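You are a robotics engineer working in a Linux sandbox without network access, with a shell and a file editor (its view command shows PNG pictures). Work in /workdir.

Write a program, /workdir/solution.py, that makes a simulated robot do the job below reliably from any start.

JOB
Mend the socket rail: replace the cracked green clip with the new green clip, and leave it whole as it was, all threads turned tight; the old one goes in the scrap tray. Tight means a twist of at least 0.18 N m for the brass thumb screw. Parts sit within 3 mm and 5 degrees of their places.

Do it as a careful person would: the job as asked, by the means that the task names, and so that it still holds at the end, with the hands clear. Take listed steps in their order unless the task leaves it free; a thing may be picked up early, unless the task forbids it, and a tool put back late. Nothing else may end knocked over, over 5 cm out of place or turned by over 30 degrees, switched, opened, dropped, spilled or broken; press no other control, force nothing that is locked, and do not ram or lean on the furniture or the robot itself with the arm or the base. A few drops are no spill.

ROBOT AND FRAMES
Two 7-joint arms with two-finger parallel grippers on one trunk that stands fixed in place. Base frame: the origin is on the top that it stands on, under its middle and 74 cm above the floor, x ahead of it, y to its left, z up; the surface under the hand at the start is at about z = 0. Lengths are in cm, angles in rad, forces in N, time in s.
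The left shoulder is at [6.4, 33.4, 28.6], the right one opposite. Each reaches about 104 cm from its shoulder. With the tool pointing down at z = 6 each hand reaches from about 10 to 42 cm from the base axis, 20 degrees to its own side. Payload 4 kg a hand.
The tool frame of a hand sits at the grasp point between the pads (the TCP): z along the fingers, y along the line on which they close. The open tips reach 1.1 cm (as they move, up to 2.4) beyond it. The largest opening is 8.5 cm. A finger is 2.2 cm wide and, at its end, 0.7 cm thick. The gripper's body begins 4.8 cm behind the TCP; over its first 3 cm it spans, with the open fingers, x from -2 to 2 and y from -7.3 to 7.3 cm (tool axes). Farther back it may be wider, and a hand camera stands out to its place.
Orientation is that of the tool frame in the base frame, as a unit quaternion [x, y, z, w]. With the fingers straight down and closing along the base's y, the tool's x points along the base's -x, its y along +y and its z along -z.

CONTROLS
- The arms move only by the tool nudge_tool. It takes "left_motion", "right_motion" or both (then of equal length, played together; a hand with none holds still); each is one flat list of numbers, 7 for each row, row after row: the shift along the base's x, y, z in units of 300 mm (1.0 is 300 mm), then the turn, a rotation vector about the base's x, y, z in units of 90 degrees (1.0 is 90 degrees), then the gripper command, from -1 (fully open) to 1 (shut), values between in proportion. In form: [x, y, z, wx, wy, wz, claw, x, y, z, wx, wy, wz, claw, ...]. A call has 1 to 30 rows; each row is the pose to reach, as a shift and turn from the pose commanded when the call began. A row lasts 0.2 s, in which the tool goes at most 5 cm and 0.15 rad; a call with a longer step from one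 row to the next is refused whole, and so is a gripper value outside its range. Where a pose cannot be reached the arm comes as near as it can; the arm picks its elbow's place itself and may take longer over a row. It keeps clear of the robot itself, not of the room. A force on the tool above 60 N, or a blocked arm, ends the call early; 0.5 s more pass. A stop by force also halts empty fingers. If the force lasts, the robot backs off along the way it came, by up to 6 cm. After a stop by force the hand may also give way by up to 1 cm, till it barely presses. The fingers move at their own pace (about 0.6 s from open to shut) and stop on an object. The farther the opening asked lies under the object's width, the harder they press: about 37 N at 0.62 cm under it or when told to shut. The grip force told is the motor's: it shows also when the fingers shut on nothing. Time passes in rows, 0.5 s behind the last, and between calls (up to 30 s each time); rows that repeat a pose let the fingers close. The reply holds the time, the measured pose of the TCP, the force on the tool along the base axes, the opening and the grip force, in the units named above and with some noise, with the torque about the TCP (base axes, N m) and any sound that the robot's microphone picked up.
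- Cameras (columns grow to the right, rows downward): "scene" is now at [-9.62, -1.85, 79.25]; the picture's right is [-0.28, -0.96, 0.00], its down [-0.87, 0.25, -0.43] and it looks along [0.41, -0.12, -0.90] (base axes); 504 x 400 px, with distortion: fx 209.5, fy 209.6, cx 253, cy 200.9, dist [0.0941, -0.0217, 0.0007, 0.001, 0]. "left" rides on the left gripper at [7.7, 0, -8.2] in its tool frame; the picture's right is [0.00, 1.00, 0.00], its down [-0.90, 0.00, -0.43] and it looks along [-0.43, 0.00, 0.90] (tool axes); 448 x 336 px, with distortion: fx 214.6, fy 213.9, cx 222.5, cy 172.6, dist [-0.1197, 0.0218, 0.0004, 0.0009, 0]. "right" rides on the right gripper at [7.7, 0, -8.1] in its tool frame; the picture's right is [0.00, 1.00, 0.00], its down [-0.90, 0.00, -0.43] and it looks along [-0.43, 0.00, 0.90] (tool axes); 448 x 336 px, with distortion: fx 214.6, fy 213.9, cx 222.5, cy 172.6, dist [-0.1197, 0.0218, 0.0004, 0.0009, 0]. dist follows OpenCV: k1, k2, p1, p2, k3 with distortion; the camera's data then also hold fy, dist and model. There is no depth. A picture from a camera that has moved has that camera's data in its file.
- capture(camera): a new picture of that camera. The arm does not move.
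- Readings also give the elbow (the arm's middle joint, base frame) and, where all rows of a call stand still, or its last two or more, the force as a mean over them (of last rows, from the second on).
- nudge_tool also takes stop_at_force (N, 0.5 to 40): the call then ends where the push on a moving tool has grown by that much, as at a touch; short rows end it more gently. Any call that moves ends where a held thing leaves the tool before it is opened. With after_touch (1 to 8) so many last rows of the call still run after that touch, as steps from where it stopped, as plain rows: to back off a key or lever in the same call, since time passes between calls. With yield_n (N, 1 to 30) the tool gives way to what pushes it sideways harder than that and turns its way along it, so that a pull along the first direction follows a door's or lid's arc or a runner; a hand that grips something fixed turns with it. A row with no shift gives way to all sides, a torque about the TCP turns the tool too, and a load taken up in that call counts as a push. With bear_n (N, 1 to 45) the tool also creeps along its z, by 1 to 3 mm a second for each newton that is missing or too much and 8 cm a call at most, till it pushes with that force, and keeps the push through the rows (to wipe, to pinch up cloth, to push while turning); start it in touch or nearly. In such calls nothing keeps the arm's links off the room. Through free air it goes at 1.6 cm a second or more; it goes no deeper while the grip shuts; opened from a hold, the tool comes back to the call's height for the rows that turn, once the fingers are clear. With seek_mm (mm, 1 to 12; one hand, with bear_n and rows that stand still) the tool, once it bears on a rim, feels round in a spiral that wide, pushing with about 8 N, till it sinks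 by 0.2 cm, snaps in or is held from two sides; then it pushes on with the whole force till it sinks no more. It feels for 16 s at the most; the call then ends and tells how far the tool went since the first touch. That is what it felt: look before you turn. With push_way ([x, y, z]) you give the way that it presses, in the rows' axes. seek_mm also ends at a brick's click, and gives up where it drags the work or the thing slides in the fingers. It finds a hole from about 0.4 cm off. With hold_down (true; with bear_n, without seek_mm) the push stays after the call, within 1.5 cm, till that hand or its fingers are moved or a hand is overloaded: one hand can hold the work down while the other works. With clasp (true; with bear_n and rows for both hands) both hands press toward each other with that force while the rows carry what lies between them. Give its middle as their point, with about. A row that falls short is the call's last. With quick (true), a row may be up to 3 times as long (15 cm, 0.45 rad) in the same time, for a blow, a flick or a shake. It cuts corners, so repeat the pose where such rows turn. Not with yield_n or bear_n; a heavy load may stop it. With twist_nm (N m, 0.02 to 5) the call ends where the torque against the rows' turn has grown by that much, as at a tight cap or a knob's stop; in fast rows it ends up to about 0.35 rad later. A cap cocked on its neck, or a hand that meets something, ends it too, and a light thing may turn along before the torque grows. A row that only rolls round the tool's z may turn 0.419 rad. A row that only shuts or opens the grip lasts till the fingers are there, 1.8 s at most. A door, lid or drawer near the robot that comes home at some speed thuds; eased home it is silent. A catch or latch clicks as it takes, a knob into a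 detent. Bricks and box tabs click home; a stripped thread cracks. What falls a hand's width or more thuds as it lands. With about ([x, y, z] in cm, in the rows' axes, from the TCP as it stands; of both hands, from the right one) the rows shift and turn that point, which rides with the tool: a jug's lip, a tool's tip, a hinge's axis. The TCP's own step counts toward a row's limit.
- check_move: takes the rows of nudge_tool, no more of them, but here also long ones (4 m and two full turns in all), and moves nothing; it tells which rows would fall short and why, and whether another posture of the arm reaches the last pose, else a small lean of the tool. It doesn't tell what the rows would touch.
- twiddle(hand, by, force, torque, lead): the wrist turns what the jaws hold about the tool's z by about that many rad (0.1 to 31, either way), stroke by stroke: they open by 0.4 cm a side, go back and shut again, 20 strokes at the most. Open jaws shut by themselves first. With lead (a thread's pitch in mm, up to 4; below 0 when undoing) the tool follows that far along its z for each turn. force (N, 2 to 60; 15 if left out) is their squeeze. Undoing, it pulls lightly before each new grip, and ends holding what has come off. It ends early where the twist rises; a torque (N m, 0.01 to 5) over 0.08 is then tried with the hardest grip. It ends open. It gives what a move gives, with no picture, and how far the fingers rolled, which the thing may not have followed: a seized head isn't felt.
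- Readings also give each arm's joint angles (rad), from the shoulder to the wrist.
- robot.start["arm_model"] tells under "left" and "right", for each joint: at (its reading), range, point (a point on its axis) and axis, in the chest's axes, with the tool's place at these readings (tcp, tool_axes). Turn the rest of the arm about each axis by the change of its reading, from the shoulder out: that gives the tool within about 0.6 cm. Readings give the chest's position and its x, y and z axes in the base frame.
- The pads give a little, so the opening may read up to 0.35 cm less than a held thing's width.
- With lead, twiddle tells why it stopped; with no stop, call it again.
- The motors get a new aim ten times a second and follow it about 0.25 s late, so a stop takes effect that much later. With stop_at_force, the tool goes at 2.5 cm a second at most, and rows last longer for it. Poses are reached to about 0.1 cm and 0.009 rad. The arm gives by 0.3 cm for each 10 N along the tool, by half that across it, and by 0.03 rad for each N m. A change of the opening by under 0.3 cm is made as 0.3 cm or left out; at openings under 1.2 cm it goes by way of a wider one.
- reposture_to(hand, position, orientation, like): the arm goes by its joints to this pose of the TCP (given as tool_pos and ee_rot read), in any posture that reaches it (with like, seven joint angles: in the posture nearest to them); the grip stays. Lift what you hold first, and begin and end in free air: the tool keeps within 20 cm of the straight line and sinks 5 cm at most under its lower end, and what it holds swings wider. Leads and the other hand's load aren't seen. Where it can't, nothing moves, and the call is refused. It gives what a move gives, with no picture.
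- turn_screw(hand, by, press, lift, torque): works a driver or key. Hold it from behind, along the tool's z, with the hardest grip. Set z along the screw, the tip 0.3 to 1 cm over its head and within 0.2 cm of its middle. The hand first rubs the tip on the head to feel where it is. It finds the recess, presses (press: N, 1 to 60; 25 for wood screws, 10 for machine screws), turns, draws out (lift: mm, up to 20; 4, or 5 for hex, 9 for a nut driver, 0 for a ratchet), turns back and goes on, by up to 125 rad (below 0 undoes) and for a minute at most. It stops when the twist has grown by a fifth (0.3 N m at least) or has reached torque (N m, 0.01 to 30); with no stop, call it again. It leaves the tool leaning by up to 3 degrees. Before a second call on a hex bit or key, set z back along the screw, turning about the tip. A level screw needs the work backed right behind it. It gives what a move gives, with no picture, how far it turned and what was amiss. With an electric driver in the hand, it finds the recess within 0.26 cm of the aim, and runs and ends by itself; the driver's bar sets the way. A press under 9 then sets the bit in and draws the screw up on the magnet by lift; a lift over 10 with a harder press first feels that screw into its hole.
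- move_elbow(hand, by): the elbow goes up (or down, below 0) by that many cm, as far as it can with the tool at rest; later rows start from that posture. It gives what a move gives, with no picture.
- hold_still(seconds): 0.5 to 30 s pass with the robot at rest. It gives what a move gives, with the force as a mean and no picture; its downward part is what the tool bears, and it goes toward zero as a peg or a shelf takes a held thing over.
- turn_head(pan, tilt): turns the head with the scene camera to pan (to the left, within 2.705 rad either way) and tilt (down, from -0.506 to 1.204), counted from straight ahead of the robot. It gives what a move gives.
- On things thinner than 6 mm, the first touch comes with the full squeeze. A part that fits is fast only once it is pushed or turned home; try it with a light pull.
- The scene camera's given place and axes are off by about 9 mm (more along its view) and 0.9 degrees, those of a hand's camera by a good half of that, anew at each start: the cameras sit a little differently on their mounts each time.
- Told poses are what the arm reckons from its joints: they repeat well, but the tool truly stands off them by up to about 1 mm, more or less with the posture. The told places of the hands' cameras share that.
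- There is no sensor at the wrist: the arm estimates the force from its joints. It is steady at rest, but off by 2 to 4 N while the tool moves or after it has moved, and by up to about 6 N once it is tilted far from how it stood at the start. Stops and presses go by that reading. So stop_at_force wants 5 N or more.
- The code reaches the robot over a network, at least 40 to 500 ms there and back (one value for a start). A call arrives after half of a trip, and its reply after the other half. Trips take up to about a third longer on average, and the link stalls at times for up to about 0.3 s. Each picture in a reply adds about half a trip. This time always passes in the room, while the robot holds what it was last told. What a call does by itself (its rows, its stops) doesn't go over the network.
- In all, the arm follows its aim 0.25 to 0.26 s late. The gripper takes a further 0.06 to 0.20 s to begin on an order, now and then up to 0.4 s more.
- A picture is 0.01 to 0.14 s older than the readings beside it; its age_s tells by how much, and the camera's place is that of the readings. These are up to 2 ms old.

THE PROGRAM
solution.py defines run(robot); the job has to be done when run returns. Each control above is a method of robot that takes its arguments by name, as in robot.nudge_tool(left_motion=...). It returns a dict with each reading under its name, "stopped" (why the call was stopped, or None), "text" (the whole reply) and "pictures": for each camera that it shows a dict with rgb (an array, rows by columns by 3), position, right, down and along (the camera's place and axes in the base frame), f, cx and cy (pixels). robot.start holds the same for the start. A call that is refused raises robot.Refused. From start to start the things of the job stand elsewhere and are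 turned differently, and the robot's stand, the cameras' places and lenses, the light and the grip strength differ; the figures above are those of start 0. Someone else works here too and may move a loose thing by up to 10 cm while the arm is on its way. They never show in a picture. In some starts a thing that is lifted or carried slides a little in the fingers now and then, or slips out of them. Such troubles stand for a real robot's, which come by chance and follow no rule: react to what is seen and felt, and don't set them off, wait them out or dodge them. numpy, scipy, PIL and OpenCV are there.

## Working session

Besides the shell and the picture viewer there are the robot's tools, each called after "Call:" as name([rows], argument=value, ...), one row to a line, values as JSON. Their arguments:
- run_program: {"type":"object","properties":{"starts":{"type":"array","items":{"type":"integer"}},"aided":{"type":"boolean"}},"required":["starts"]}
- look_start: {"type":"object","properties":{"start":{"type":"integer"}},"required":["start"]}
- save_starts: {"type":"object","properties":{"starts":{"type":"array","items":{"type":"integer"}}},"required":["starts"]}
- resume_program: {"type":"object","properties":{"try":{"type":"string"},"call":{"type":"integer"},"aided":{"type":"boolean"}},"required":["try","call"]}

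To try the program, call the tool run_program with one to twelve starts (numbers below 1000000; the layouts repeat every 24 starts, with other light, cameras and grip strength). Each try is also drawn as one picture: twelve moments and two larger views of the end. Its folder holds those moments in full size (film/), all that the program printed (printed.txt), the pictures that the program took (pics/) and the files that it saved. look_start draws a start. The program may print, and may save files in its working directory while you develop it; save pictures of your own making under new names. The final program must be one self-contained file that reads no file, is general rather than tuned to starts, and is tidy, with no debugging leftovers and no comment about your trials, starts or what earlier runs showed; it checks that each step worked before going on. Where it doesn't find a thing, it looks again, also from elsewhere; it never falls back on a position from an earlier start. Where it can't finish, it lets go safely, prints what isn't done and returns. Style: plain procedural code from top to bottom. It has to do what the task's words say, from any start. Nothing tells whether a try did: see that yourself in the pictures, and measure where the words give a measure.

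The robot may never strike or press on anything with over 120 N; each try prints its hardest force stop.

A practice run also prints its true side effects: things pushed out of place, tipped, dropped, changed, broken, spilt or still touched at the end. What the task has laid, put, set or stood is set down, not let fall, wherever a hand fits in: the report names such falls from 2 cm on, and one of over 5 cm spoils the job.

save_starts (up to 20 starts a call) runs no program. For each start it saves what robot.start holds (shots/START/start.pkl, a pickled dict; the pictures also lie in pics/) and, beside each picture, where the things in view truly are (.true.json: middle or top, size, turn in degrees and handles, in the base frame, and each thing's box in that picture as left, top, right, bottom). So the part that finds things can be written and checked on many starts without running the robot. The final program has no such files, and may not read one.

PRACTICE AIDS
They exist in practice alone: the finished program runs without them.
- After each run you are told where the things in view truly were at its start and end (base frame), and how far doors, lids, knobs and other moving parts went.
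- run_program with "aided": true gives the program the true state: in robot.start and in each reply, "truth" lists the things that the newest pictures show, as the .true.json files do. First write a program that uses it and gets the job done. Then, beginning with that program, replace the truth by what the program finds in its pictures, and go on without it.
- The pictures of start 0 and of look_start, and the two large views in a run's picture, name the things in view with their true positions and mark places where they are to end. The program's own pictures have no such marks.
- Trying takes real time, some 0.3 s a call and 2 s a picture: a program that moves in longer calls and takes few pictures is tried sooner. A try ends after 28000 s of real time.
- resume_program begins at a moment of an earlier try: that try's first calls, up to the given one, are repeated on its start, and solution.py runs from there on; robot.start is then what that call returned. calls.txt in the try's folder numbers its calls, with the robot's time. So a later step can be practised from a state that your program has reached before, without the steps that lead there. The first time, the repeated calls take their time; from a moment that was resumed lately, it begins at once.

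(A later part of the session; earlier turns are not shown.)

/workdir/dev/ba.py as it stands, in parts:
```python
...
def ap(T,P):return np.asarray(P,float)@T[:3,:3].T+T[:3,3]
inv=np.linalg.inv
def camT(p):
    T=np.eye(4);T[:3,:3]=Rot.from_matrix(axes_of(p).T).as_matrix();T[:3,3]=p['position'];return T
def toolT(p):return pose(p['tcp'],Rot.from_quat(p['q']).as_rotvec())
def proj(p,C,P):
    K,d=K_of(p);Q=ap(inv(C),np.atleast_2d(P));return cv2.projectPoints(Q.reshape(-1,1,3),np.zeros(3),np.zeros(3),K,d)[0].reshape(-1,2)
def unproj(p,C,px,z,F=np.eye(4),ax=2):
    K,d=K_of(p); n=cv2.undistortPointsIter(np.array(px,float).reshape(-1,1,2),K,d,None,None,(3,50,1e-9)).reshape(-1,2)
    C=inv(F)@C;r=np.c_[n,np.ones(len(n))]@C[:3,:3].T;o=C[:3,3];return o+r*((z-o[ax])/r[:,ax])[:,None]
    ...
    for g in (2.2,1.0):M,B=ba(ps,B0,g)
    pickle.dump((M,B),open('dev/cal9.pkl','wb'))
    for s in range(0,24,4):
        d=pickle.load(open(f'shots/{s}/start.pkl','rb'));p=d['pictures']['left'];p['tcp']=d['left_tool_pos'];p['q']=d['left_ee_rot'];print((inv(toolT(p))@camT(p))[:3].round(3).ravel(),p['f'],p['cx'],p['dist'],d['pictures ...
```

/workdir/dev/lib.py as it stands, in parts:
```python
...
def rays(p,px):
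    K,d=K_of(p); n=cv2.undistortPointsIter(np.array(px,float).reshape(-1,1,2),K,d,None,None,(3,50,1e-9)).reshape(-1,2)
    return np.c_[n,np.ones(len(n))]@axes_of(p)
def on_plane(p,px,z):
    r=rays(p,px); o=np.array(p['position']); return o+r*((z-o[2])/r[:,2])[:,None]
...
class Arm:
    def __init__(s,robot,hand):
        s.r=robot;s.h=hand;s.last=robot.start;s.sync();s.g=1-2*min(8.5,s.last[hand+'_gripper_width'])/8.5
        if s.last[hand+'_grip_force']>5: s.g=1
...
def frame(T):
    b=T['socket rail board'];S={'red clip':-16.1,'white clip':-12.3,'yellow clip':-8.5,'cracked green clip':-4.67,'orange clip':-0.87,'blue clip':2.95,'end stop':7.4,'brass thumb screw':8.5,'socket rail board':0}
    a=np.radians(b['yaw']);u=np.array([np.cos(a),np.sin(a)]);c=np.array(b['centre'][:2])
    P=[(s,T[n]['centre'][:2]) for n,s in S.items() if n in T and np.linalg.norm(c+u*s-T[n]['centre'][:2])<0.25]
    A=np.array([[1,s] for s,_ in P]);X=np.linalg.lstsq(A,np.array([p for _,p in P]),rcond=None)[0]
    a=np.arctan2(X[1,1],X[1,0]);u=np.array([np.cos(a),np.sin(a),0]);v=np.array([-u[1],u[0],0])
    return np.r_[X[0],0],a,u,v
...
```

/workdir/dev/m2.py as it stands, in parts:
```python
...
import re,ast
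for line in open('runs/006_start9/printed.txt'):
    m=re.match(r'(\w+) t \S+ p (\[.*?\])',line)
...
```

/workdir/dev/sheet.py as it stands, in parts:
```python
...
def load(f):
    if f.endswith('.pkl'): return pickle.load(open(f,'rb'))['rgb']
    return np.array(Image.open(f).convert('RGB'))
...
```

View /workdir/pics/a.png

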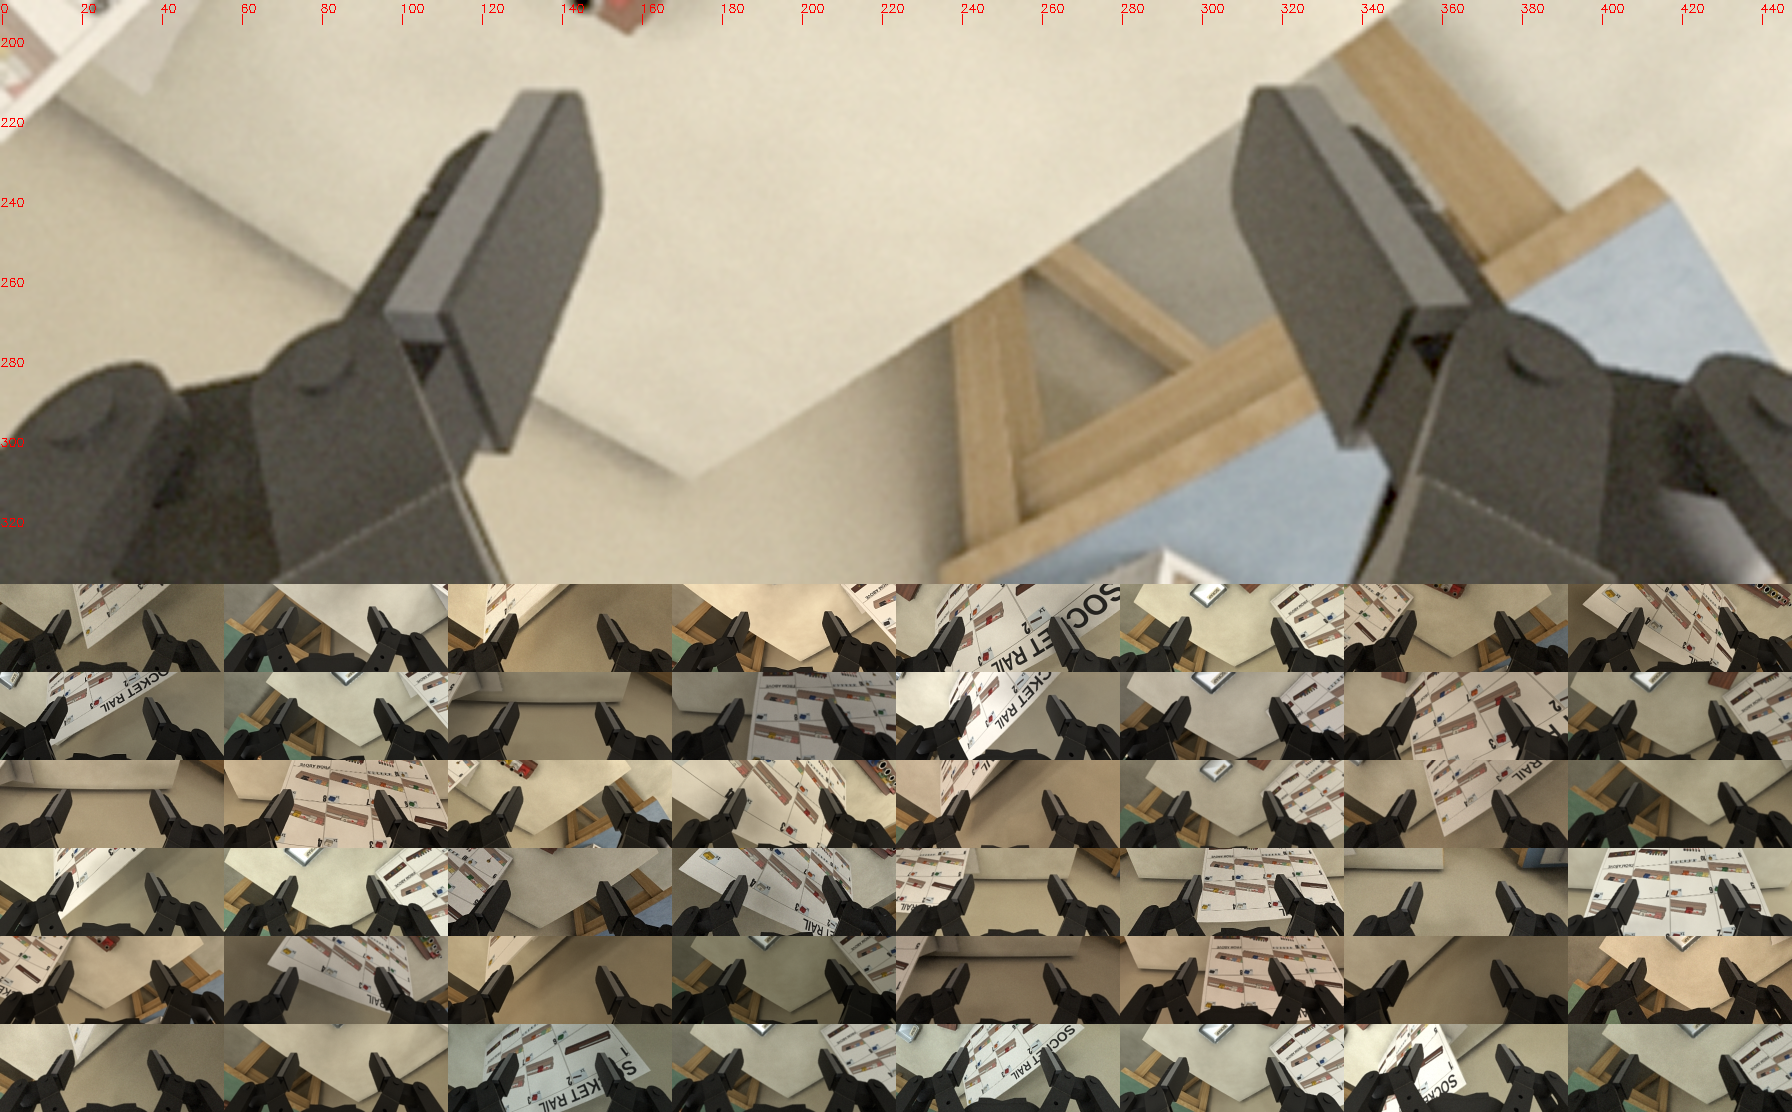

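```bash
cd /workdir; cat > dev/t3.py <<'E'
import sys;sys.path.insert(0,'dev')
from ba import *
M,B=pickle.load(open('dev/cal9.pkl','rb'))
def rect(f,z,x0,x1,y0,y1,sc=50):
    p=pickle.load(open(f,'rb'));C=camT(p)@M
    X,Y=np.meshgrid(np.arange(x0,x1,1/sc),np.arange(y1,y0,-1/sc));P=ap(B,np.c_[X.ravel(),Y.ravel(),np.full(X.size,z)])
    px=proj(p,C,P).astype(np.float32);im=cv2.remap(p['rgb'],px[:,0].reshape(X.shape),px[:,1].reshape(X.shape),cv2.INTER_CUBIC)
    for x in range(x0,x1):
        cv2.putText(im,str(x),((x-x0)*sc,10),0,.35,(0,255,255),1)
        for y in range(y0,y1+1):cv2.circle(im,((x-x0)*sc,(y1-y)*sc),1,(0,255,255),-1)
    return im
R='runs/006_start9/'
a=np.vstack([np.hstack([rect(R+n+'.pkl',z,3,11,-2,2) for z in (2.2,2.9,3.1,3.3)]) for n in ('tip','rail1','left0')])
p=pickle.load(open(R+'tip.pkl','rb'))
b=np.hstack([cv2.resize(p['rgb'][y:y+110,288:448],None,fx=5,fy=5,interpolation=cv2.INTER_CUBIC) for y in (50,150)])
Image.fromarray(np.vstack([a,b])).save('pics/a.png')
for t in p['truth']:print(t)
E
python dev/t3.py | cut -c1-220
```

```text
{'name': 'socket rail board', 'centre': [43.6, 34.1, 1.9], 'size': [39.0, 8.4, 3.8], 'yaw': -130.0, 'tilt': 0, 'foot_top_z': [0.0, 3.8]}
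{'name': 'red clip', 'centre': [53.9, 46.5, 3.6], 'size': [3.8, 3.4, 2.8], 'yaw': -130.0, 'tilt': 0, 'foot_top_z': [2.2, 5.0]}
{'name': 'red-banded socket', 'centre': [53.9, 46.5, 5.6], 'size': [1.8, 1.8, 3.6], 'yaw': -130.0, 'tilt': 0, 'foot_top_z': [3.8, 7.4]}
{'name': 'white clip', 'centre': [51.4, 43.5, 3.6], 'size': [3.8, 3.4, 2.8], 'yaw': -130.0, 'tilt': 0, 'foot_top_z': [2.2, 5.0]}
{'name': 'white-banded socket', 'centre': [51.4, 43.5, 5.6], 'size': [1.9, 1.9, 3.6], 'yaw': -130.0, 'tilt': 0, 'foot_top_z': [3.8, 7.4]}
{'name': 'yellow clip', 'centre': [49.0, 40.6, 3.6], 'size': [3.8, 3.4, 2.8], 'yaw': -130.0, 'tilt': 0, 'foot_top_z': [2.2, 5.0]}
{'name': 'yellow-banded socket', 'centre': [49.0, 40.6, 5.6], 'size': [2.0, 2.0, 3.6], 'yaw': -130.0, 'tilt': 0, 'foot_top_z': [3.8, 7.4]}
{'name': 'green clip', 'centre': [35.7, 48.2, 1.4], 'size': [3.8, 3.4, 2.8], 'yaw': -137.0, 'tilt': 0, 'foot_top_z': [0.0, 2.8]}
{'name': 'green-banded socket', 'centre': [46.6, 37.7, 5.6], 'size': [2.2, 2.2, 3.6], 'yaw': -130.0, 'tilt': 0, 'foot_top_z': [3.8, 7.4]}
{'name': 'orange clip', 'centre': [31.0, 31.0, 1.9], 'size': [3.8, 3.4, 2.8], 'yaw': 53.0, 'tilt': 90, 'foot_top_z': [0.0, 3.8]}
{'name': 'orange-banded socket', 'centre': [35.0, 32.5, 1.2], 'size': [2.5, 2.5, 3.6], 'yaw': -45.0, 'tilt': 90, 'foot_top_z': [-0.5, 3.0]}
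{'name': 'blue clip', 'centre': [28.2, 28.6, 1.4], 'size': [3.8, 3.4, 2.8], 'yaw': -130.0, 'tilt': 0, 'foot_top_z': [0.0, 2.8]}
{'name': 'blue-banded socket', 'centre': [35.4, 37.7, 1.3], 'size': [2.7, 2.7, 3.6], 'yaw': -50.0, 'tilt': 90, 'foot_top_z': [-0.3, 3.0]}
{'name': 'end stop', 'centre': [30.8, 37.4, 0.8], 'size': [5.0, 3.4, 1.6], 'yaw': -113.0, 'tilt': 0, 'foot_top_z': [0.0, 1.6]}
{'name': 'brass thumb screw', 'centre': [30.5, 36.6, 2.2], 'size': [2.6, 2.6, 4.4], 'yaw': 21.0, 'tilt': 17, 'foot_top_z': [-0.5, 4.8]}
{'name': 'cracked green clip', 'centre': [46.6, 37.7, 3.6], 'size': [3.8, 3.4, 2.8], 'yaw': -130.0, 'tilt': 0, 'foot_top_z': [2.2, 5.0]}
```

View /workdir/pics/a.png

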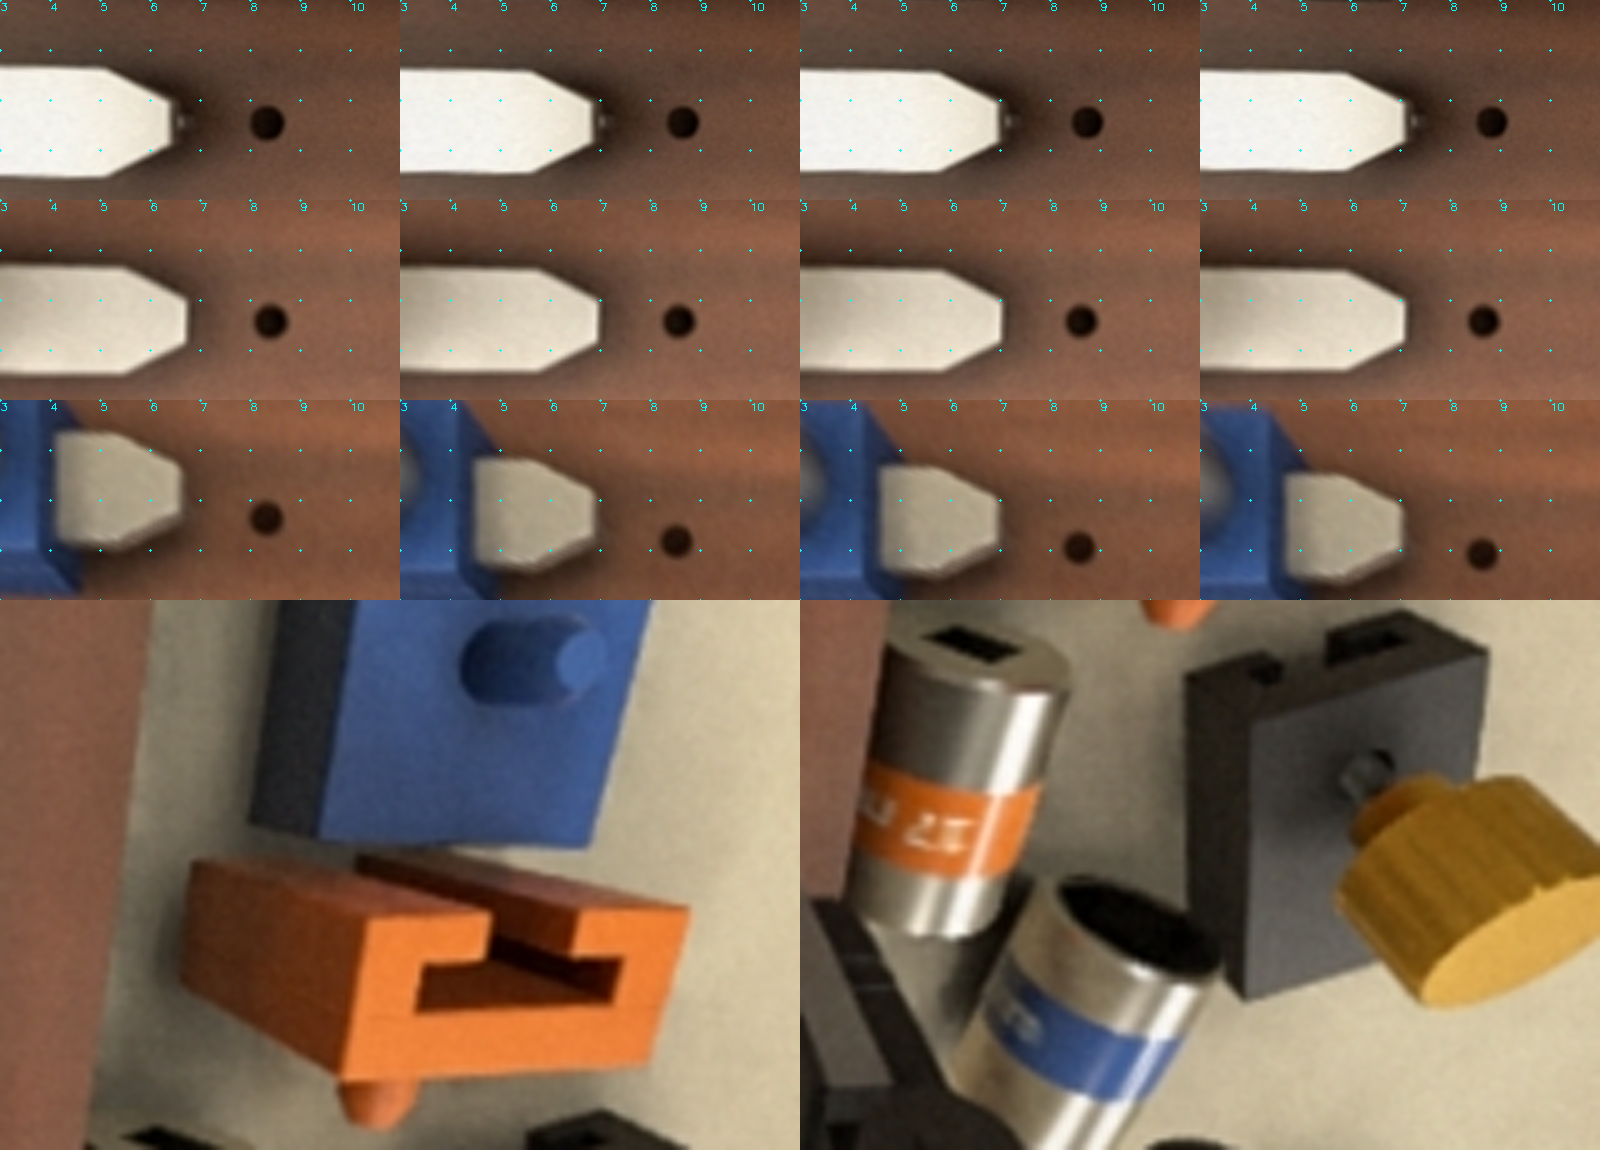

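```bash
cd /workdir; ls runs/008_start3/film; python - <<'E'
import pickle,numpy as np,cv2,glob
from PIL import Image
ims=[]
for s in (20,21,16,0):
    p=pickle.load(open(f'shots/{s}/start.pkl','rb'))['pictures']['scene'];print(p['position'])
    ims.append(cv2.resize(((p['rgb'][240:400,160:340]/255.)**.6*255).astype(np.uint8),(450,400),interpolation=cv2.INTER_CUBIC))
f=sorted(glob.glob('runs/008_start3/film/*'))
b=[cv2.resize(np.array(Image.open(x).convert('RGB')),(600,450)) for x in (f[3],f[-1])]+[cv2.resize(pickle.load(open('runs/007_start9/pole0.pkl','rb'))['rgb'],(600,450))]
Image.fromarray(np.vstack([np.hstack(ims),np.hstack(b)])).save('pics/a.png')
E
```

```text
00_0s.png
01_13s.png
02_28s.png
03_33s.png
04_39s.png
05_46s.png
06_71s.png
07_84s.png
08_96s.png
09_108s.png
10_122s.png
11_123s.png
[-12.59  -5.94  79.42]
[-12.14  -4.93  78.96]
[-11.33   6.    80.13]
[-9.62 -1.85 79.25]
```

View /workdir/pics/a.png

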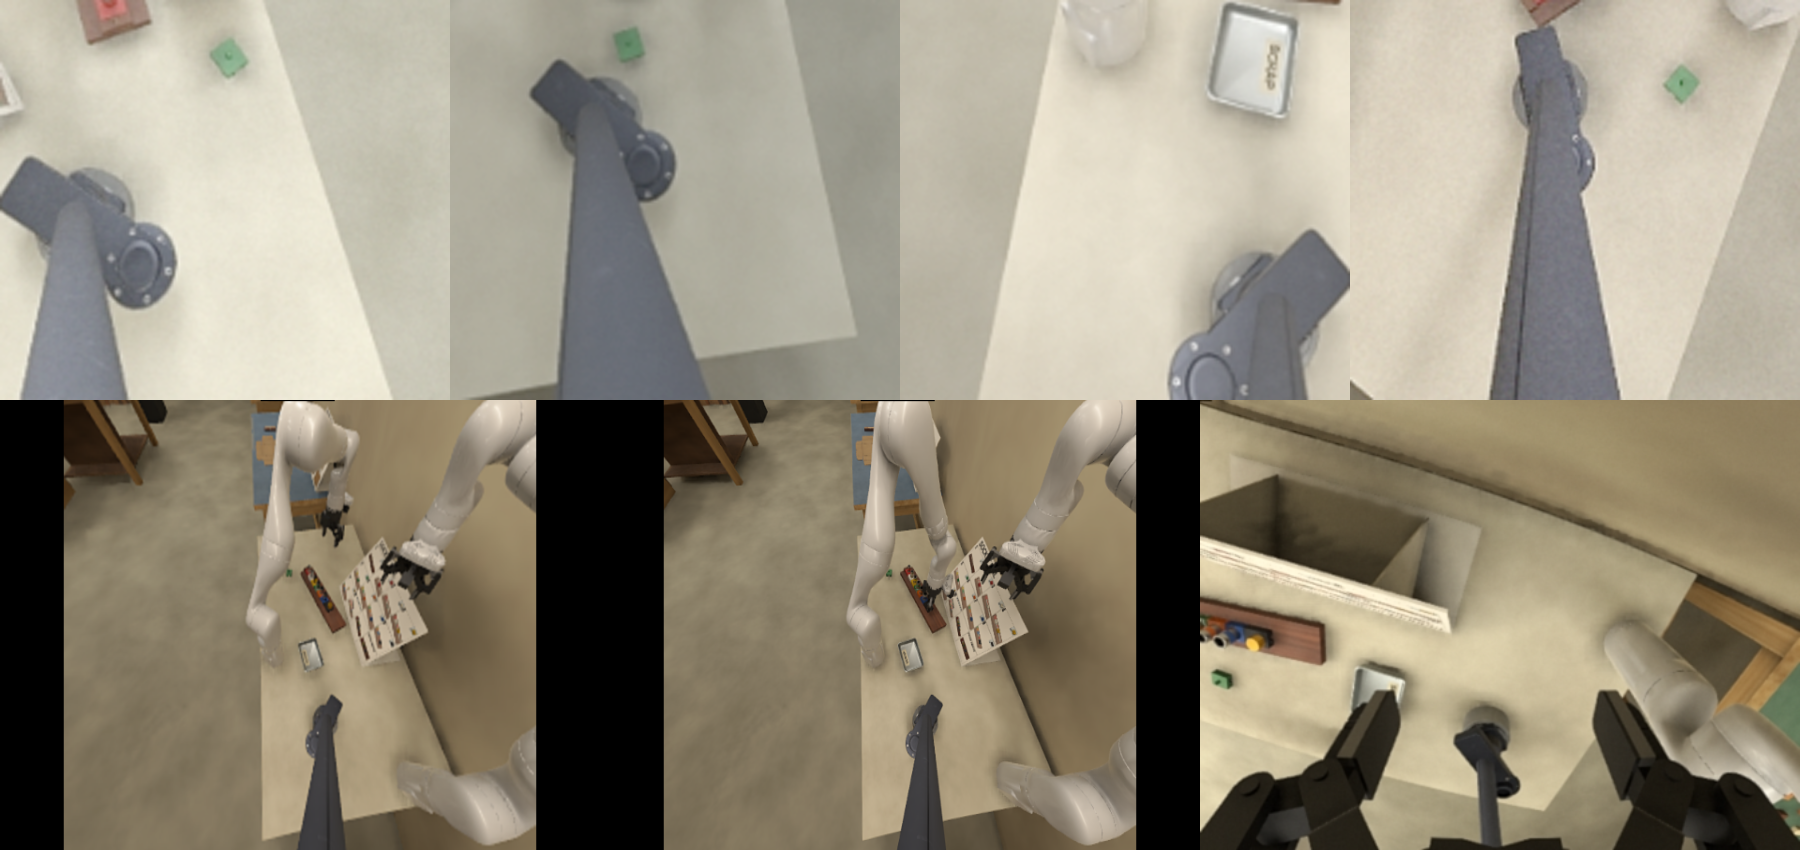

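```bash
cd /workdir; cat > dev/t4.py <<'E'
import sys;sys.path.insert(0,'dev')
from lib import *
a=pickle.load(open('runs/007_start9/pole0.pkl','rb'));b=pickle.load(open('shots/20/start.pkl','rb'))['pictures']['scene']
def tri(pa,pb):
    ra=rays(a,[pa])[0];rb=rays(b,[pb])[0];t=np.linalg.lstsq(np.c_[ra,-rb],np.array(b['position'])-a['position'],rcond=None)[0]
    return (a['position']+ra*t[0]).round(1),(b['position']+rb*t[1]).round(1)
print('mast base',tri((211.4,266.6),(189.2,322)));print('front',tri((199,249),(165.6,311)));print('rear',tri((229,287),(216.4,346)))
n=np.cross(*rays(b,[(189.2,322),(189.6,399)]));
for px in [(211.4,266.6),(215,295),(218,325)]:
    r=rays(a,[px])[0];t=(np.array(b['position'])-a['position'])@n/(r@n);print((a['position']+r*t).round(1))
print(a['position'])
print('plate',on_plane(a,np.array([[1482-1200,527-400],[1230-1200,455-400],[1456-1200,622-400]])/1.339,0).round(1))
print('wall',on_plane(a,np.array([[1690-1200,570-400],[1250-1200,422-400]])/1.339,0).round(1))
E
python dev/t4.py; grep -h -i -E "leaflet|tray|card" runs/008_start*/printed.txt | head
```

```text
mast base (array([ 1.5,  0.1, 11.2]), array([ 1.6,  0.2, 11.2]))
front (array([ 7.6,  0.1, 10.8]), array([ 8.1,  1.1, 11. ]))
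rear (array([-7.3, -0.3, 11.3]), array([-6.8,  1. , 11.5]))
[ 1.7 -0.  11.4]
[ 0.2 -0.6 18.2]
[-1.3 -0.7 24.1]
[ 38.16 -22.01  46.73]
plate [[ 35.5 -17.    0. ]
 [ 65.   13.1   0. ]
 [ 23.1  -5.2   0. ]]
wall [[ 14.1 -45.8   0. ]
 [ 66.4   6.8   0. ]]
```

```bash
cd /workdir; mkdir -p src; cat > src/a_base.py <<'E'
"""Mend the socket rail: swap the cracked green clip for the new one and put all the rest back as it was.

Lengths are in cm and angles in rad. A pose is a 4 x 4 matrix, in the base frame unless said otherwise.
A thing's own frame sits at the middle of its foot; the board's x runs along the rail to its open end.
`w` is what the program knows of the world: the last readings, and where each thing is and what carries it.
"""
from itertools import product
from types import SimpleNamespace

import cv2
import numpy as np
from numpy.linalg import inv, norm
from scipy.ndimage import map_coordinates
from scipy.optimize import least_squares
from scipy.spatial import ConvexHull
from scipy.spatial.transform import Rotation


# ---------------------------------------------------------------- geometry

def pose(x=0, y=0, z=0, yaw=0, pitch=0, roll=0):
    """A pose, or an array of poses if any argument is an array."""
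    values = np.stack(np.broadcast_arrays(x, y, z, yaw, pitch, roll), -1)
    flat = values.reshape(-1, 6)
    poses = np.tile(np.eye(4), (len(flat), 1, 1))
    poses[:, :3, :3] = Rotation.from_euler('ZYX', flat[:, 3:]).as_matrix()
    poses[:, :3, 3] = flat[:, :3]
    return poses.reshape(values.shape[:-1] + (4, 4))


def apply(place, points):
    return np.asarray(points, float) @ np.swapaxes(place[..., :3, :3], -1, -2) + place[..., None, :3, 3]


def yaw_of(place):
    return np.arctan2(place[1, 0], place[0, 0])


def lean_of(place):
    return np.arccos(np.clip(place[..., 2, 2], -1, 1))


def apart(a, b):
    """The distance and the angle between poses."""
    cosine = (np.sum(a[..., :3, :3] * b[..., :3, :3], (-1, -2)) - 1) / 2
    return norm(a[..., :3, 3] - b[..., :3, 3], axis=-1), np.arccos(np.clip(cosine, -1, 1))


def near(a, b, distance, angle):
    far, turned = apart(a, b)
    return (far < distance) & (turned < angle)


def grid(*axes):
    return np.array(list(product(*axes)), float)


def box(length, width, height, foot=np.eye(4), skin=0.0):
    """A solid: its middle, its half sizes, its corners, and a skin that the robot keeps out of."""
    half = np.array([length, width, height]) / 2
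    middle = foot @ pose(z=height / 2)
    return SimpleNamespace(middle=middle, half=half, skin=skin, corners=apply(middle, grid(*[(-1, 1)] * 3) * half))


def drum(diameter, height, foot=np.eye(4)):
    solid = box(0, 0, height, foot)
    angle, level = grid(np.arange(24) * np.pi / 12, (0, height)).T
    solid.half[:2] = diameter / 2
    solid.corners = apply(foot, np.c_[np.cos(angle) * diameter / 2, np.sin(angle) * diameter / 2, level])
    return solid


def rod(start, end, radius):
    x, y, z = np.subtract(end, start)
    return box(0, 0, norm([x, y, z]), pose(*start, np.arctan2(y, x), np.arctan2(np.hypot(x, y), z)), radius)


# ---------------------------------------------------------------- the things and the robot

BOARD_TOP = 2.2
CLIP_TOP = 1.6
HOLE = 8.5
SEATS = {'red': -16.1, 'white': -12.29, 'yellow': -8.48, 'cracked': -4.67, 'orange': -0.86, 'blue': 2.95, 'stop': 7.4}
SOCKETS = {'red': 1.8, 'white': 1.9, 'yellow': 2.0, 'green': 2.2, 'orange': 2.5, 'blue': 2.7}
SHEET = pose(roll=np.radians(64)) @ pose(y=14.85)

# The first solid of a shape is the one that is looked for in pictures.
SHAPES = {
    'board': [box(39, 8.4, BOARD_TOP), box(25.1, 2, 0.9, pose(-5.45, 0, BOARD_TOP)),
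              box(1.5, 5, 1.6, pose(-18.75, 0, BOARD_TOP))],
    'stop': [box(5, 3.4, CLIP_TOP)],
    'screw': [drum(2.6, 1.6, pose(z=2.8)), drum(1.2, 0.6, pose(z=2.2)), drum(0.6, 2.2)],
    'tray': [box(13, 10, 2.6, skin=0.6)],
    'leaflet': [box(42, 29.7, 0.1, SHEET, skin=1.5), box(42, 17, 1, pose(y=8.5), skin=1.5),
                box(30, 8, 18, pose(y=13), skin=1.5)],
    **{name: [box(3.8, 3.4, CLIP_TOP), drum(0.9, 1.2, pose(z=CLIP_TOP))]
       for name in ('red', 'white', 'yellow', 'cracked', 'orange', 'blue', 'new')},
    **{colour + ' socket': [drum(size, 1.0, pose(z=1.6)), drum(size, 3.6)] for colour, size in SOCKETS.items()},
}

HANDS = ('left', 'right')
OTHER = {'left': 'right', 'right': 'left'}
SHOULDER = {'left': np.array([6, 33, 28.57]), 'right': np.array([6, -33, 28.57])}
UPPER_ARM, FOREARM, WRIST = 42.08, 31.43, 30.95
WIDE_OPEN = 8.5
DOWN = pose(roll=np.pi)
TRUNK = [drum(9.2, 9), box(19.5, 7, 4, pose(-1.5, 0, 8), skin=0.5), rod((1.6, 0, 11), (-13, 0, 76), 2.5),
         rod((-14, 0, 78), (-14, 0, 84), 10)]
TRUNK += [rod(top * (1, 1, 0), top, 4.8) for top in SHOULDER.values()]
TRUNK += [rod(top - (0, 0, 2), top, 7) for top in SHOULDER.values()]


def where(w, name):
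    if name == 'table':
        return np.eye(4)
    if name in HANDS:
        place = pose(*w.told[name + '_tool_pos'])
        place[:3, :3] = Rotation.from_quat(w.told[name + '_ee_rot']).as_matrix()
        return place
    return where(w, w.on[name]) @ w.at[name]


def note(w, name, place, on=None):
    """Remember where a thing is, and with `on` what carries it from now on."""
    w.on[name] = on or w.on.get(name, 'table')
    w.at[name] = inv(where(w, w.on[name])) @ place


def rides(w, name, carrier):
    return name == carrier or (name in w.on and rides(w, w.on[name], carrier))


def riders(w, carrier):
    return [name for name in w.on if rides(w, name, carrier)]


def corners(w, name):
    return apply(where(w, name), np.vstack([solid.corners for solid in SHAPES[name]]))


def finger_reach(opening):
    """How far the finger tips stand out beyond the TCP."""
    return np.sqrt(5.715 ** 2 - (opening / 2 - 0.71) ** 2) - 3.645


def arm_solids(w, hand):
    tool, elbow = where(w, hand), w.told[hand + '_elbow']
    wrist, palm, camera, left, right, tips = apply(tool, [(0, 0, -WRIST), (0, 0, -8), (6, 0, -13), (0, -4.5, -5),
                                                          (0, 4.5, -5), (0, 0, -3)])
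    return [rod(SHOULDER[hand], elbow, 6.5), rod(elbow, wrist, 6), rod(wrist, palm, 4.6), rod(palm, camera, 4.6),
            rod(left, right, 3.5), rod(palm, tips, 5.5)]
E
cat > dev/t5.py <<'E'
import sys;sys.path.insert(0,'dev')
from ba import *
M,B=pickle.load(open('dev/cal9.pkl','rb'))
d=pickle.load(open('shots/9/start.pkl','rb'));p=d['pictures']['left'];p['tcp']=d['left_tool_pos'];p['q']=d['left_ee_rot']
print(p['position'],p['right'],p.keys())
C=camT(p)@M;T=toolT(p)
L=[((3,428),1.35),((45,392),1.35),((90,369),1.35),((135,361),1.35),((160,367),1.1),((178,387),.7),((254,372),.7),((265,362),1.75),((300,332),1.75),((340,319),1.75),((345,314),.7),((445,160),.7),((495,128),1.0),((519,89),1.0),((580,90),1.0),((604,198),-1.0),((509,453),-1.0),((465,484),1.2),((506,580),1.2)]
R=[((1790,372),1.35),((1735,352),1.35),((1700,361),1.1),((1684,381),.7),((1608,365),.7),((1595,354),1.75),((1560,326),1.75),((1515,311),1.75),((1510,305),.7),((1392,155),.7),((1346,122),1.0),((1317,85),1.0),((1254,85),1.0),((1231,195),-1.0),((1338,448),-1.0),((1390,475),1.2),((1351,580),1.2)]
for S in (L,R):
    for (x,y),X in S:print(unproj(p,C,[((x+.5)/4-.5,(y+.5)/4-.5+190)],X,T,0)[0].round(2))
    print()
E
python dev/t5.py
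```

```text
[33.93 61.02 41.11] [-3.e-04  1.e+00 -8.e-04] dict_keys(['position', 'right', 'down', 'along', 'f', 'cx', 'cy', 'fy', 'dist', 'model', 'age_s', 'rgb', 'tcp', 'q'])
[ 1.35 -7.25 -4.4 ]
[ 1.35 -7.18 -4.08]
[ 1.35 -6.97 -3.83]
[ 1.35 -6.62 -3.72]
[ 1.1  -6.6  -3.59]
[ 0.7  -6.68 -3.5 ]
[ 0.7  -6.05 -3.27]
[ 1.75 -5.09 -3.89]
[ 1.75 -4.97 -3.59]
[ 1.75 -4.7  -3.44]
[ 0.7  -5.53 -2.56]
[ 0.7  -5.55 -0.3 ]
[ 1.   -4.96 -0.05]
[ 1.   -4.97  0.73]
[ 1.   -4.17  0.73]
[-1.   -4.28  0.94]
[-1.   -4.18 -2.82]
[ 1.2  -3.36 -4.39]
[ 1.2  -2.81 -5.03]

[ 1.35  7.16 -3.83]
[ 1.35  6.84 -3.61]
[ 1.1   6.73 -3.5 ]
[ 0.7   6.85 -3.41]
[ 0.7   6.24 -3.19]
[ 1.75  5.19 -3.81]
[ 1.75  5.07 -3.53]
[ 1.75  4.78 -3.35]
[ 0.7   5.71 -2.45]
[ 0.7  5.6 -0.2]
[1.   5.07 0.06]
[1.   5.03 0.81]
[1.   4.22 0.83]
[-1.    4.36  1.01]
[-1.    4.27 -2.75]
[ 1.2   3.4  -4.31]
[ 1.2   2.8  -5.02]
```

```bash
cd /workdir; cat > src/b_vision.py <<'E'


# ---------------------------------------------------------------- seeing

# A colour is a range of log(R/G), log(G/B) and log brightness, each counted from the table's: low, high, softness.
COLOURS = {
    'wood': ((0.22, -0.25, -3.0), (1.0, 0.55, 0.4), (0.25, 0.2, 0.3)),
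    'green': ((-2.0, -0.2, -3.0), (-0.22, 1.5, 1.0), (0.25, 0.2, 0.3)),
    'blue': ((-2.0, -2.5, -3.0), (0.1, -0.35, 1.0), (0.2, 0.3, 0.3)),
    'orange': ((0.3, 0.42, -3.0), (2.0, 2.5, 1.0), (0.2, 0.25, 0.3)),
    'brass': ((-0.2, 0.45, -3.0), (0.62, 3.5, 1.0), (0.2, 0.3, 0.3)),
    'dark': ((-0.35, -0.5, -5.0), (0.2, 0.4, -0.55), (0.2, 0.2, 0.4)),
    'black': ((-0.6, -0.6, -5.0), (0.4, 0.4, -0.85), (0.3, 0.3, 0.7)),
    'paper': ((-0.2, -0.4, -1.2), (0.1, -0.045, 1.5), (0.1, 0.1, 0.3)),
    'steel': ((-0.3, -0.45, -1.6), (0.05, -0.06, 1.5), (0.1, 0.12, 0.3)),
}
COLOUR_OF = {'board': 'wood', 'stop': 'dark', 'screw': 'brass', 'tray': 'steel', 'leaflet': 'paper', 'blue': 'blue',
             'orange': 'orange', 'cracked': 'green', 'new': 'green', 'green socket': 'green'}

# The outline of a wide open finger and its links as the hand's camera sees it, in the tool frame.
FINGER = [[(1.2, 2.81, -5.03), (1.2, 3.38, -4.35)],
          [(-1.0, 4.23, -2.79), (-1.0, 4.32, 0.97), (1.0, 4.2, 0.78), (1.0, 5.0, 0.77), (1.0, 5.01, 0.0)],
          [(0.7, 5.58, -0.25), (0.7, 5.62, -2.5)],
          [(1.75, 4.74, -3.4), (1.75, 5.02, -3.56), (1.75, 5.14, -3.85)],
          [(0.7, 6.15, -3.23), (0.7, 6.76, -3.45)],
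          [(1.35, 6.73, -3.66), (1.35, 7.06, -3.8), (1.35, 7.26, -4.04)]]


def new_view(w, camera, picture):
    eye = pose(*picture['position'])
    eye[:3, :3] = Rotation.from_matrix(np.c_[picture['right'], picture['down'], picture['along']]).as_matrix()
    rgb = np.asarray(picture['rgb'], np.float32)
    log = np.log(cv2.GaussianBlur(rgb, (0, 0), 0.7) + 6)
    hue = np.dstack([log[..., 0] - log[..., 1], log[..., 1] - log[..., 2], log.mean(2)])
    hue -= np.median(hue[hue[..., 2] >= np.median(hue[..., 2])], 0)
    return SimpleNamespace(camera=camera, eye=eye @ w.trim[camera], rgb=rgb, hue=hue,
                           focal=np.array([picture['f'], picture.get('fy', picture['f'])]),
                           centre=np.array([picture['cx'], picture['cy']]), dist=picture.get('dist', [0] * 5))


def capture(w, camera):
    return new_view(w, camera, w.robot.capture(camera=camera)['pictures'][camera])


def project(view, points):
    local = (points - view.eye[:3, 3]) @ view.eye[:3, :3]
    depth = np.maximum(local[..., 2], 0.5 * np.hypot(local[..., 0], local[..., 1]) + 1e-6)
    x, y = local[..., 0] / depth, local[..., 1] / depth
    k1, k2, p1, p2, k3 = view.dist
    r2 = x * x + y * y
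    gain = 1 + r2 * (k1 + r2 * (k2 + r2 * k3)) + 2 * (p1 * y + p2 * x)
    return np.stack([x * gain + p2 * r2, y * gain + p1 * r2], -1) * view.focal + view.centre


def sample(image, pixels, outside=0.0):
    return map_coordinates(image, [pixels[..., 1], pixels[..., 0]], order=1, cval=outside)


def tint(view, colour):
    """For each pixel, from 0 to 1, how much it has that colour."""
    low, high, softness = np.array(COLOURS[colour], np.float32)
    return np.clip((np.minimum(view.hue - low, high - view.hue) / softness).min(2) + 0.5, 0, 1)


def paint(view, clouds, grow=0):
    """The pixels that the convex hulls of these clouds of points cover."""
    mask = np.zeros(view.rgb.shape[:2], np.float32)
    for points in clouds:
        ahead = points[(points - view.eye[:3, 3]) @ view.eye[:3, 2] > 0.5]
        if len(ahead) > 2:
            cv2.fillConvexPoly(mask, cv2.convexHull(np.round(project(view, ahead)).astype(np.int32)), 1)
    return cv2.dilate(mask, np.ones((2 * grow + 1,) * 2))


def clouds_of(name, place):
    return [apply(place, solid.corners) for solid in SHAPES[name]]


def hidden(w, view, name):
    """The pixels that tell nothing about a thing, because the robot or other things fill them."""
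    solids = TRUNK + [solid for hand in HANDS if hand != view.camera for solid in arm_solids(w, hand)]
    ball = grid(*[(-1, -0.4, 0.4, 1)] * 3)
    ball *= 0.85 / norm(ball, axis=1)[:, None]
    clouds = [(solid.corners[:, None] + solid.skin * ball).reshape(-1, 3) for solid in solids]
    if view.camera in HANDS:
        y = w.told[view.camera + '_gripper_width'] / 2
        z = finger_reach(2 * y)
        pad = np.vstack([grid((-1.1, 1.1), (y, y + 0.8), (z, z - 5)), grid((-0.7, 0.7), [y + 1.4], (z - 1, z - 5))])
        links = np.vstack([grid((-1.9, 1.9), (y - 0.1, y + 3), [z - 4.2]), grid((-1.9, 1.9), (0.6, 7), [-7.5])])
        clouds += [apply(where(w, view.camera), part * (1, side, 1)) for part in (pad, links) for side in (-1, 1)]
    for other in w.on:
        if not rides(w, name, other) and other != 'board' and (other, name) != ('tray', 'cracked'):
            clouds += clouds_of(other, where(w, other))
    return paint(view, clouds, grow=3)


def spot(w, view, name, around, spread):
    """Coarse search: the pose within `spread` of `around` at which a thing best covers its colour, or None."""
    solid = SHAPES[name][0]
    margin = np.clip(solid.half[1] / 3, 0.6, 1.2)
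    ring = grid(*[np.linspace(-1, 1, 9)] * 2, [0])
    ring = ring[abs(ring).max(1) == 1]
    core, inner, outer = (apply(solid.middle, ring * size)
                          for size in (0.6 * solid.half[1], solid.half - margin, solid.half + margin))
    evidence = (tint(view, COLOUR_OF[name]) - 0.4) * (1 - hidden(w, view, name))
    height = around[2, 3]
    steps = np.arange(-spread, spread + 0.01, 1.5 * margin)
    seeds = grid(steps, steps) + around[:2, 3]
    filled = np.maximum(sample(evidence, project(view, apply(pose(*seeds.T, height), core))), 0).mean(1)
    order = np.argsort(-filled)[:1500]
    seeds = seeds[order[filled[order] > 0.12]]
    if len(seeds) == 0:
        return None
    turn = 1.5 * margin / solid.half[0]
    yaws = yaw_of(around) + np.arange(-np.pi / 2, np.pi / 2, turn)
    guesses = np.c_[np.repeat(seeds, len(yaws), 0), np.tile(yaws, len(seeds))]
    for scale in (0.7, 0.5, 0.3, 0.15, 0):
        places = pose(guesses[:, 0], guesses[:, 1], height, guesses[:, 2])
        score = np.mean(sample(evidence, project(view, apply(places, inner)))
                        - sample(evidence, project(view, apply(places, outer))), 1)
        best = np.argsort(-score)[:12]
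        guesses = (guesses[best, None] + grid(*[(-1, 0, 1)] * 3) * scale * (margin, margin, turn)).reshape(-1, 3)
    return places[best[0]] if score[best[0]] > 0.3 else None


def trace(line, step):
    """Points along a polyline, each with a second point just ahead of it."""
    run = np.r_[0, np.cumsum(norm(np.diff(line, axis=0), axis=1))]
    at = np.arange(step / 2, run[-1] - 0.02, step)[:, None] + (0, 0.01)
    return np.stack([np.interp(at, run, axis) for axis in np.transpose(line)], -1)


def outline(view, name, place):
    """The silhouette of a thing at a pose, anticlockwise in the picture, in the thing's own frame."""
    solid = SHAPES[name][0]
    rays = apply(place, solid.corners) - view.eye[:3, 3]
    ring = ConvexHull(rays[:, :2] / -rays[:, 2:]).vertices
    return trace(solid.corners[np.r_[ring, ring[0]]], 0.07 * np.sqrt(solid.half[0]))


def edges(view, colour, blind, points, radius):
    """Where the colour ends, within `radius` pixels of each traced point: pixels, normals, in view, found."""
    pixels = project(view, points)
    along = pixels[:, 1] - pixels[:, 0]
    normals = np.c_[-along[:, 1], along[:, 0]] / (norm(along, axis=1)[:, None] + 1e-9)
    steps = np.arange(-radius - 3, radius + 3.01, 0.25)
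    strips = pixels[:, :1] + normals[:, None] * steps[:, None]
    share = sample(colour, strips)
    rgb = np.stack([sample(view.rgb[..., k], strips) for k in range(3)], -1)
    covered = sample(blind, strips, 1) > 0
    fall = (share[:, :-20] - share[:, 20:]) * ~covered[:, 10:-10]
    strength = np.maximum(fall, 0) * norm(rgb[:, 14:-6] - rgb[:, 6:-14], axis=2)
    peak = strength.argmax(1)
    weight = strength ** 4 * (abs(np.arange(strength.shape[1]) - peak[:, None]) <= 4) + 1e-9
    offset = weight @ steps[10:-10] / weight.sum(1)
    found = fall[np.arange(len(peak)), peak] > 0.3
    return pixels[:, 0] + normals * offset[:, None], normals, ~covered[:, len(steps) // 2], found


def align(view, colour, blind, trace_at, guess, axes, doubt, radii):
    """Fit an outline to the picture. `doubt` is how far the pose may be off, as pose() values in `axes`.

    Gives the pose, the share of the outline in view that lies on an edge, and the share of it that is in view.
    """
    free = np.flatnonzero(doubt)
    scales = np.diag(doubt)[free]
    relative = inv(axes) @ guess
    shift = np.zeros(len(free))

    def placed(values):
        return axes @ pose(*(values @ scales)) @ relative

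    def misfit(values):
        return np.sum((project(view, apply(placed(values), points[:, 0])) - pixels) * normals, 1)

    for radius in radii:
        points = trace_at(placed(shift))
        pixels, normals, shown, found = edges(view, colour, blind, apply(placed(shift), points), radius)
        shift = least_squares(lambda values: np.r_[misfit(values)[found], np.tile(values, 9) * 0.2], shift,
                              loss='cauchy', f_scale=radius / 3, max_nfev=12).x
    matched = found & shown & (abs(misfit(shift)) < 1.5)
    return placed(shift), matched.sum() / max(shown.sum(), 20), shown.mean()


def fit(w, view, name, guess, doubt=0.5):
    """Fine search: the pose of a resting thing near `guess`, and from 0 to 1 how well the picture bears it out."""
    first = np.clip(round(1.5 * doubt * view.focal[0] / norm(guess[:3, 3] - view.eye[:3, 3])), 4, 30)
    place, support, _ = align(view, tint(view, COLOUR_OF[name]), hidden(w, view, name),
                              lambda at: outline(view, name, at), guess, pose(*guess[:3, 3]),
                              (doubt, doubt, 0, doubt / SHAPES[name][0].half[0] / 2, 0, 0), (first, first // 2 + 1, 3, 2))
    return place, support


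def calibrate(w, hand, views):
    """Find how a hand's camera really sits from the outline of the open fingers, which all its views share."""
    view = views[-1]
    view.rgb = np.mean([each.rgb for each in views], 0)
    view.hue = np.mean([each.hue for each in views], 0)
    lines = [np.array(line)[::-side] * (1, side, 1) for line in FINGER for side in (1, -1)]
    points = np.vstack([trace(line, 0.04)[2:-2] for line in lines])
    tool, black = where(w, hand), tint(view, 'black')
    seen, support, _ = align(view, black, 0 * black, lambda at: points, tool, view.eye,
                             (0.4, 0.4, 0.6, 0.01, 0.01, 0.01), (24, 18, 12, 8, 4, 2, 2))
    if support > 0.7:
        w.trim[hand] = inv(view.eye) @ tool @ inv(seen) @ view.eye
    return support
E
cat > dev/env.py <<'E'
import sys,pickle,json,time,glob
from PIL import Image
for f in sorted(glob.glob('/workdir/src/[a-y]*.py')): exec(compile(open(f).read(),f,'exec'))
def world(start):
    return SimpleNamespace(told=start,on={},at={},trim={c:np.eye(4) for c in HANDS+('scene',)})
def start_of(s): return pickle.load(open(f'/workdir/shots/{s}/start.pkl','rb'))
def truth_of(s): return {t['name']:t for t in json.load(open(f'/workdir/shots/{s}/pics/000_scene.true.json'))['things']}
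def draw(view,items,sc=1,mask=None,gam=1):
    im=(view.rgb/255.)**gam*255
    if mask is not None: im=im*(1-.3*mask[...,None])+mask[...,None]*np.array([40,0,60])
    im=cv2.resize(im.clip(0,255).astype(np.uint8),None,fx=sc,fy=sc,interpolation=cv2.INTER_CUBIC)
    for P in items:
        for q in (project(view,P)+.5)*sc-.5:
            if 0<=q[0]<im.shape[1]-1 and 0<=q[1]<im.shape[0]-1: im[int(round(q[1])),int(round(q[0]))]=(0,255,255)
    return im
def sheet(ims,cols,out='/workdir/pics/a.png'):
    h=max(i.shape[0] for i in ims);w=max(i.shape[1] for i in ims)
    W=np.zeros((h*((len(ims)+cols-1)//cols),w*cols,3),np.uint8)
    for k,i in enumerate(ims):W[h*(k//cols):h*(k//cols)+i.shape[0],w*(k%cols):w*(k%cols)+i.shape[1]]=i
    Image.fromarray(W).save(out)
def xyz(T): return None if T is None else [round(float(v),2) for v in (*T[:3,3],np.degrees(yaw_of(T)))]
def six(T): return np.r_[T[:3,3],np.degrees(Rotation.from_matrix(T[:3,:3]).as_rotvec())].round(2)
np.set_printoptions(suppress=True,linewidth=170)
E
cat > dev/v1.py <<'E'
exec(open('dev/env.py').read())
ims=[];out=[]
for s in range(24):
    d=start_of(s);w=world(d);T=truth_of(s);t=time.time()
    v=new_view(w,'scene',d['pictures']['scene']);items=[];msg=[]
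    for n in ('board','leaflet','tray','new'):
        p=spot(w,v,n,pose(30,0,0,-np.pi/2) if n=='board' else where(w,'board'),60)
        if p is None: msg.append(n+' none');continue
        p,sup=fit(w,v,n,p,1.0);note(w,n,p);items.append(apply(p,outline(v,n,p)[:,0]));msg.append(f'{n} {sup:.2f}')
        if n=='board':
            b=T['socket rail board'];msg.append(str((p[:2,3]-b['centre'][:2]).round(1))+str(round(np.degrees(yaw_of(p))-b['yaw'],1)))
            note(w,'cracked',p@pose(-4.67,0,2.2),'board');note(w,'green socket',p@pose(-4.67,0,3.8),'cracked')
        if n=='leaflet':msg.append(str(xyz(p@pose(y=8.5))))
    print(s,*msg,round(time.time()-t,1));ims.append(draw(v,items,.75,hidden(world(d),v,'x')));out.append({n:where(w,n) for n in w.on})
sheet(ims[:20],5);pickle.dump(out,open('dev/coarse.pkl','wb'))
E
python dev/v1.py
```

```text
Traceback (most recent call last):
  File "/workdir/dev/v1.py", line 7, in <module>
    p=spot(w,v,n,pose(30,0,0,-np.pi/2) if n=='board' else where(w,'board'),60)
                                                          ~~~~~^^^^^^^^^^^
  File "/workdir/src/a_base.py", line 120, in where
    return where(w, w.on[name]) @ w.at[name]
                    ~~~~^^^^^^
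KeyError: 'board'
```

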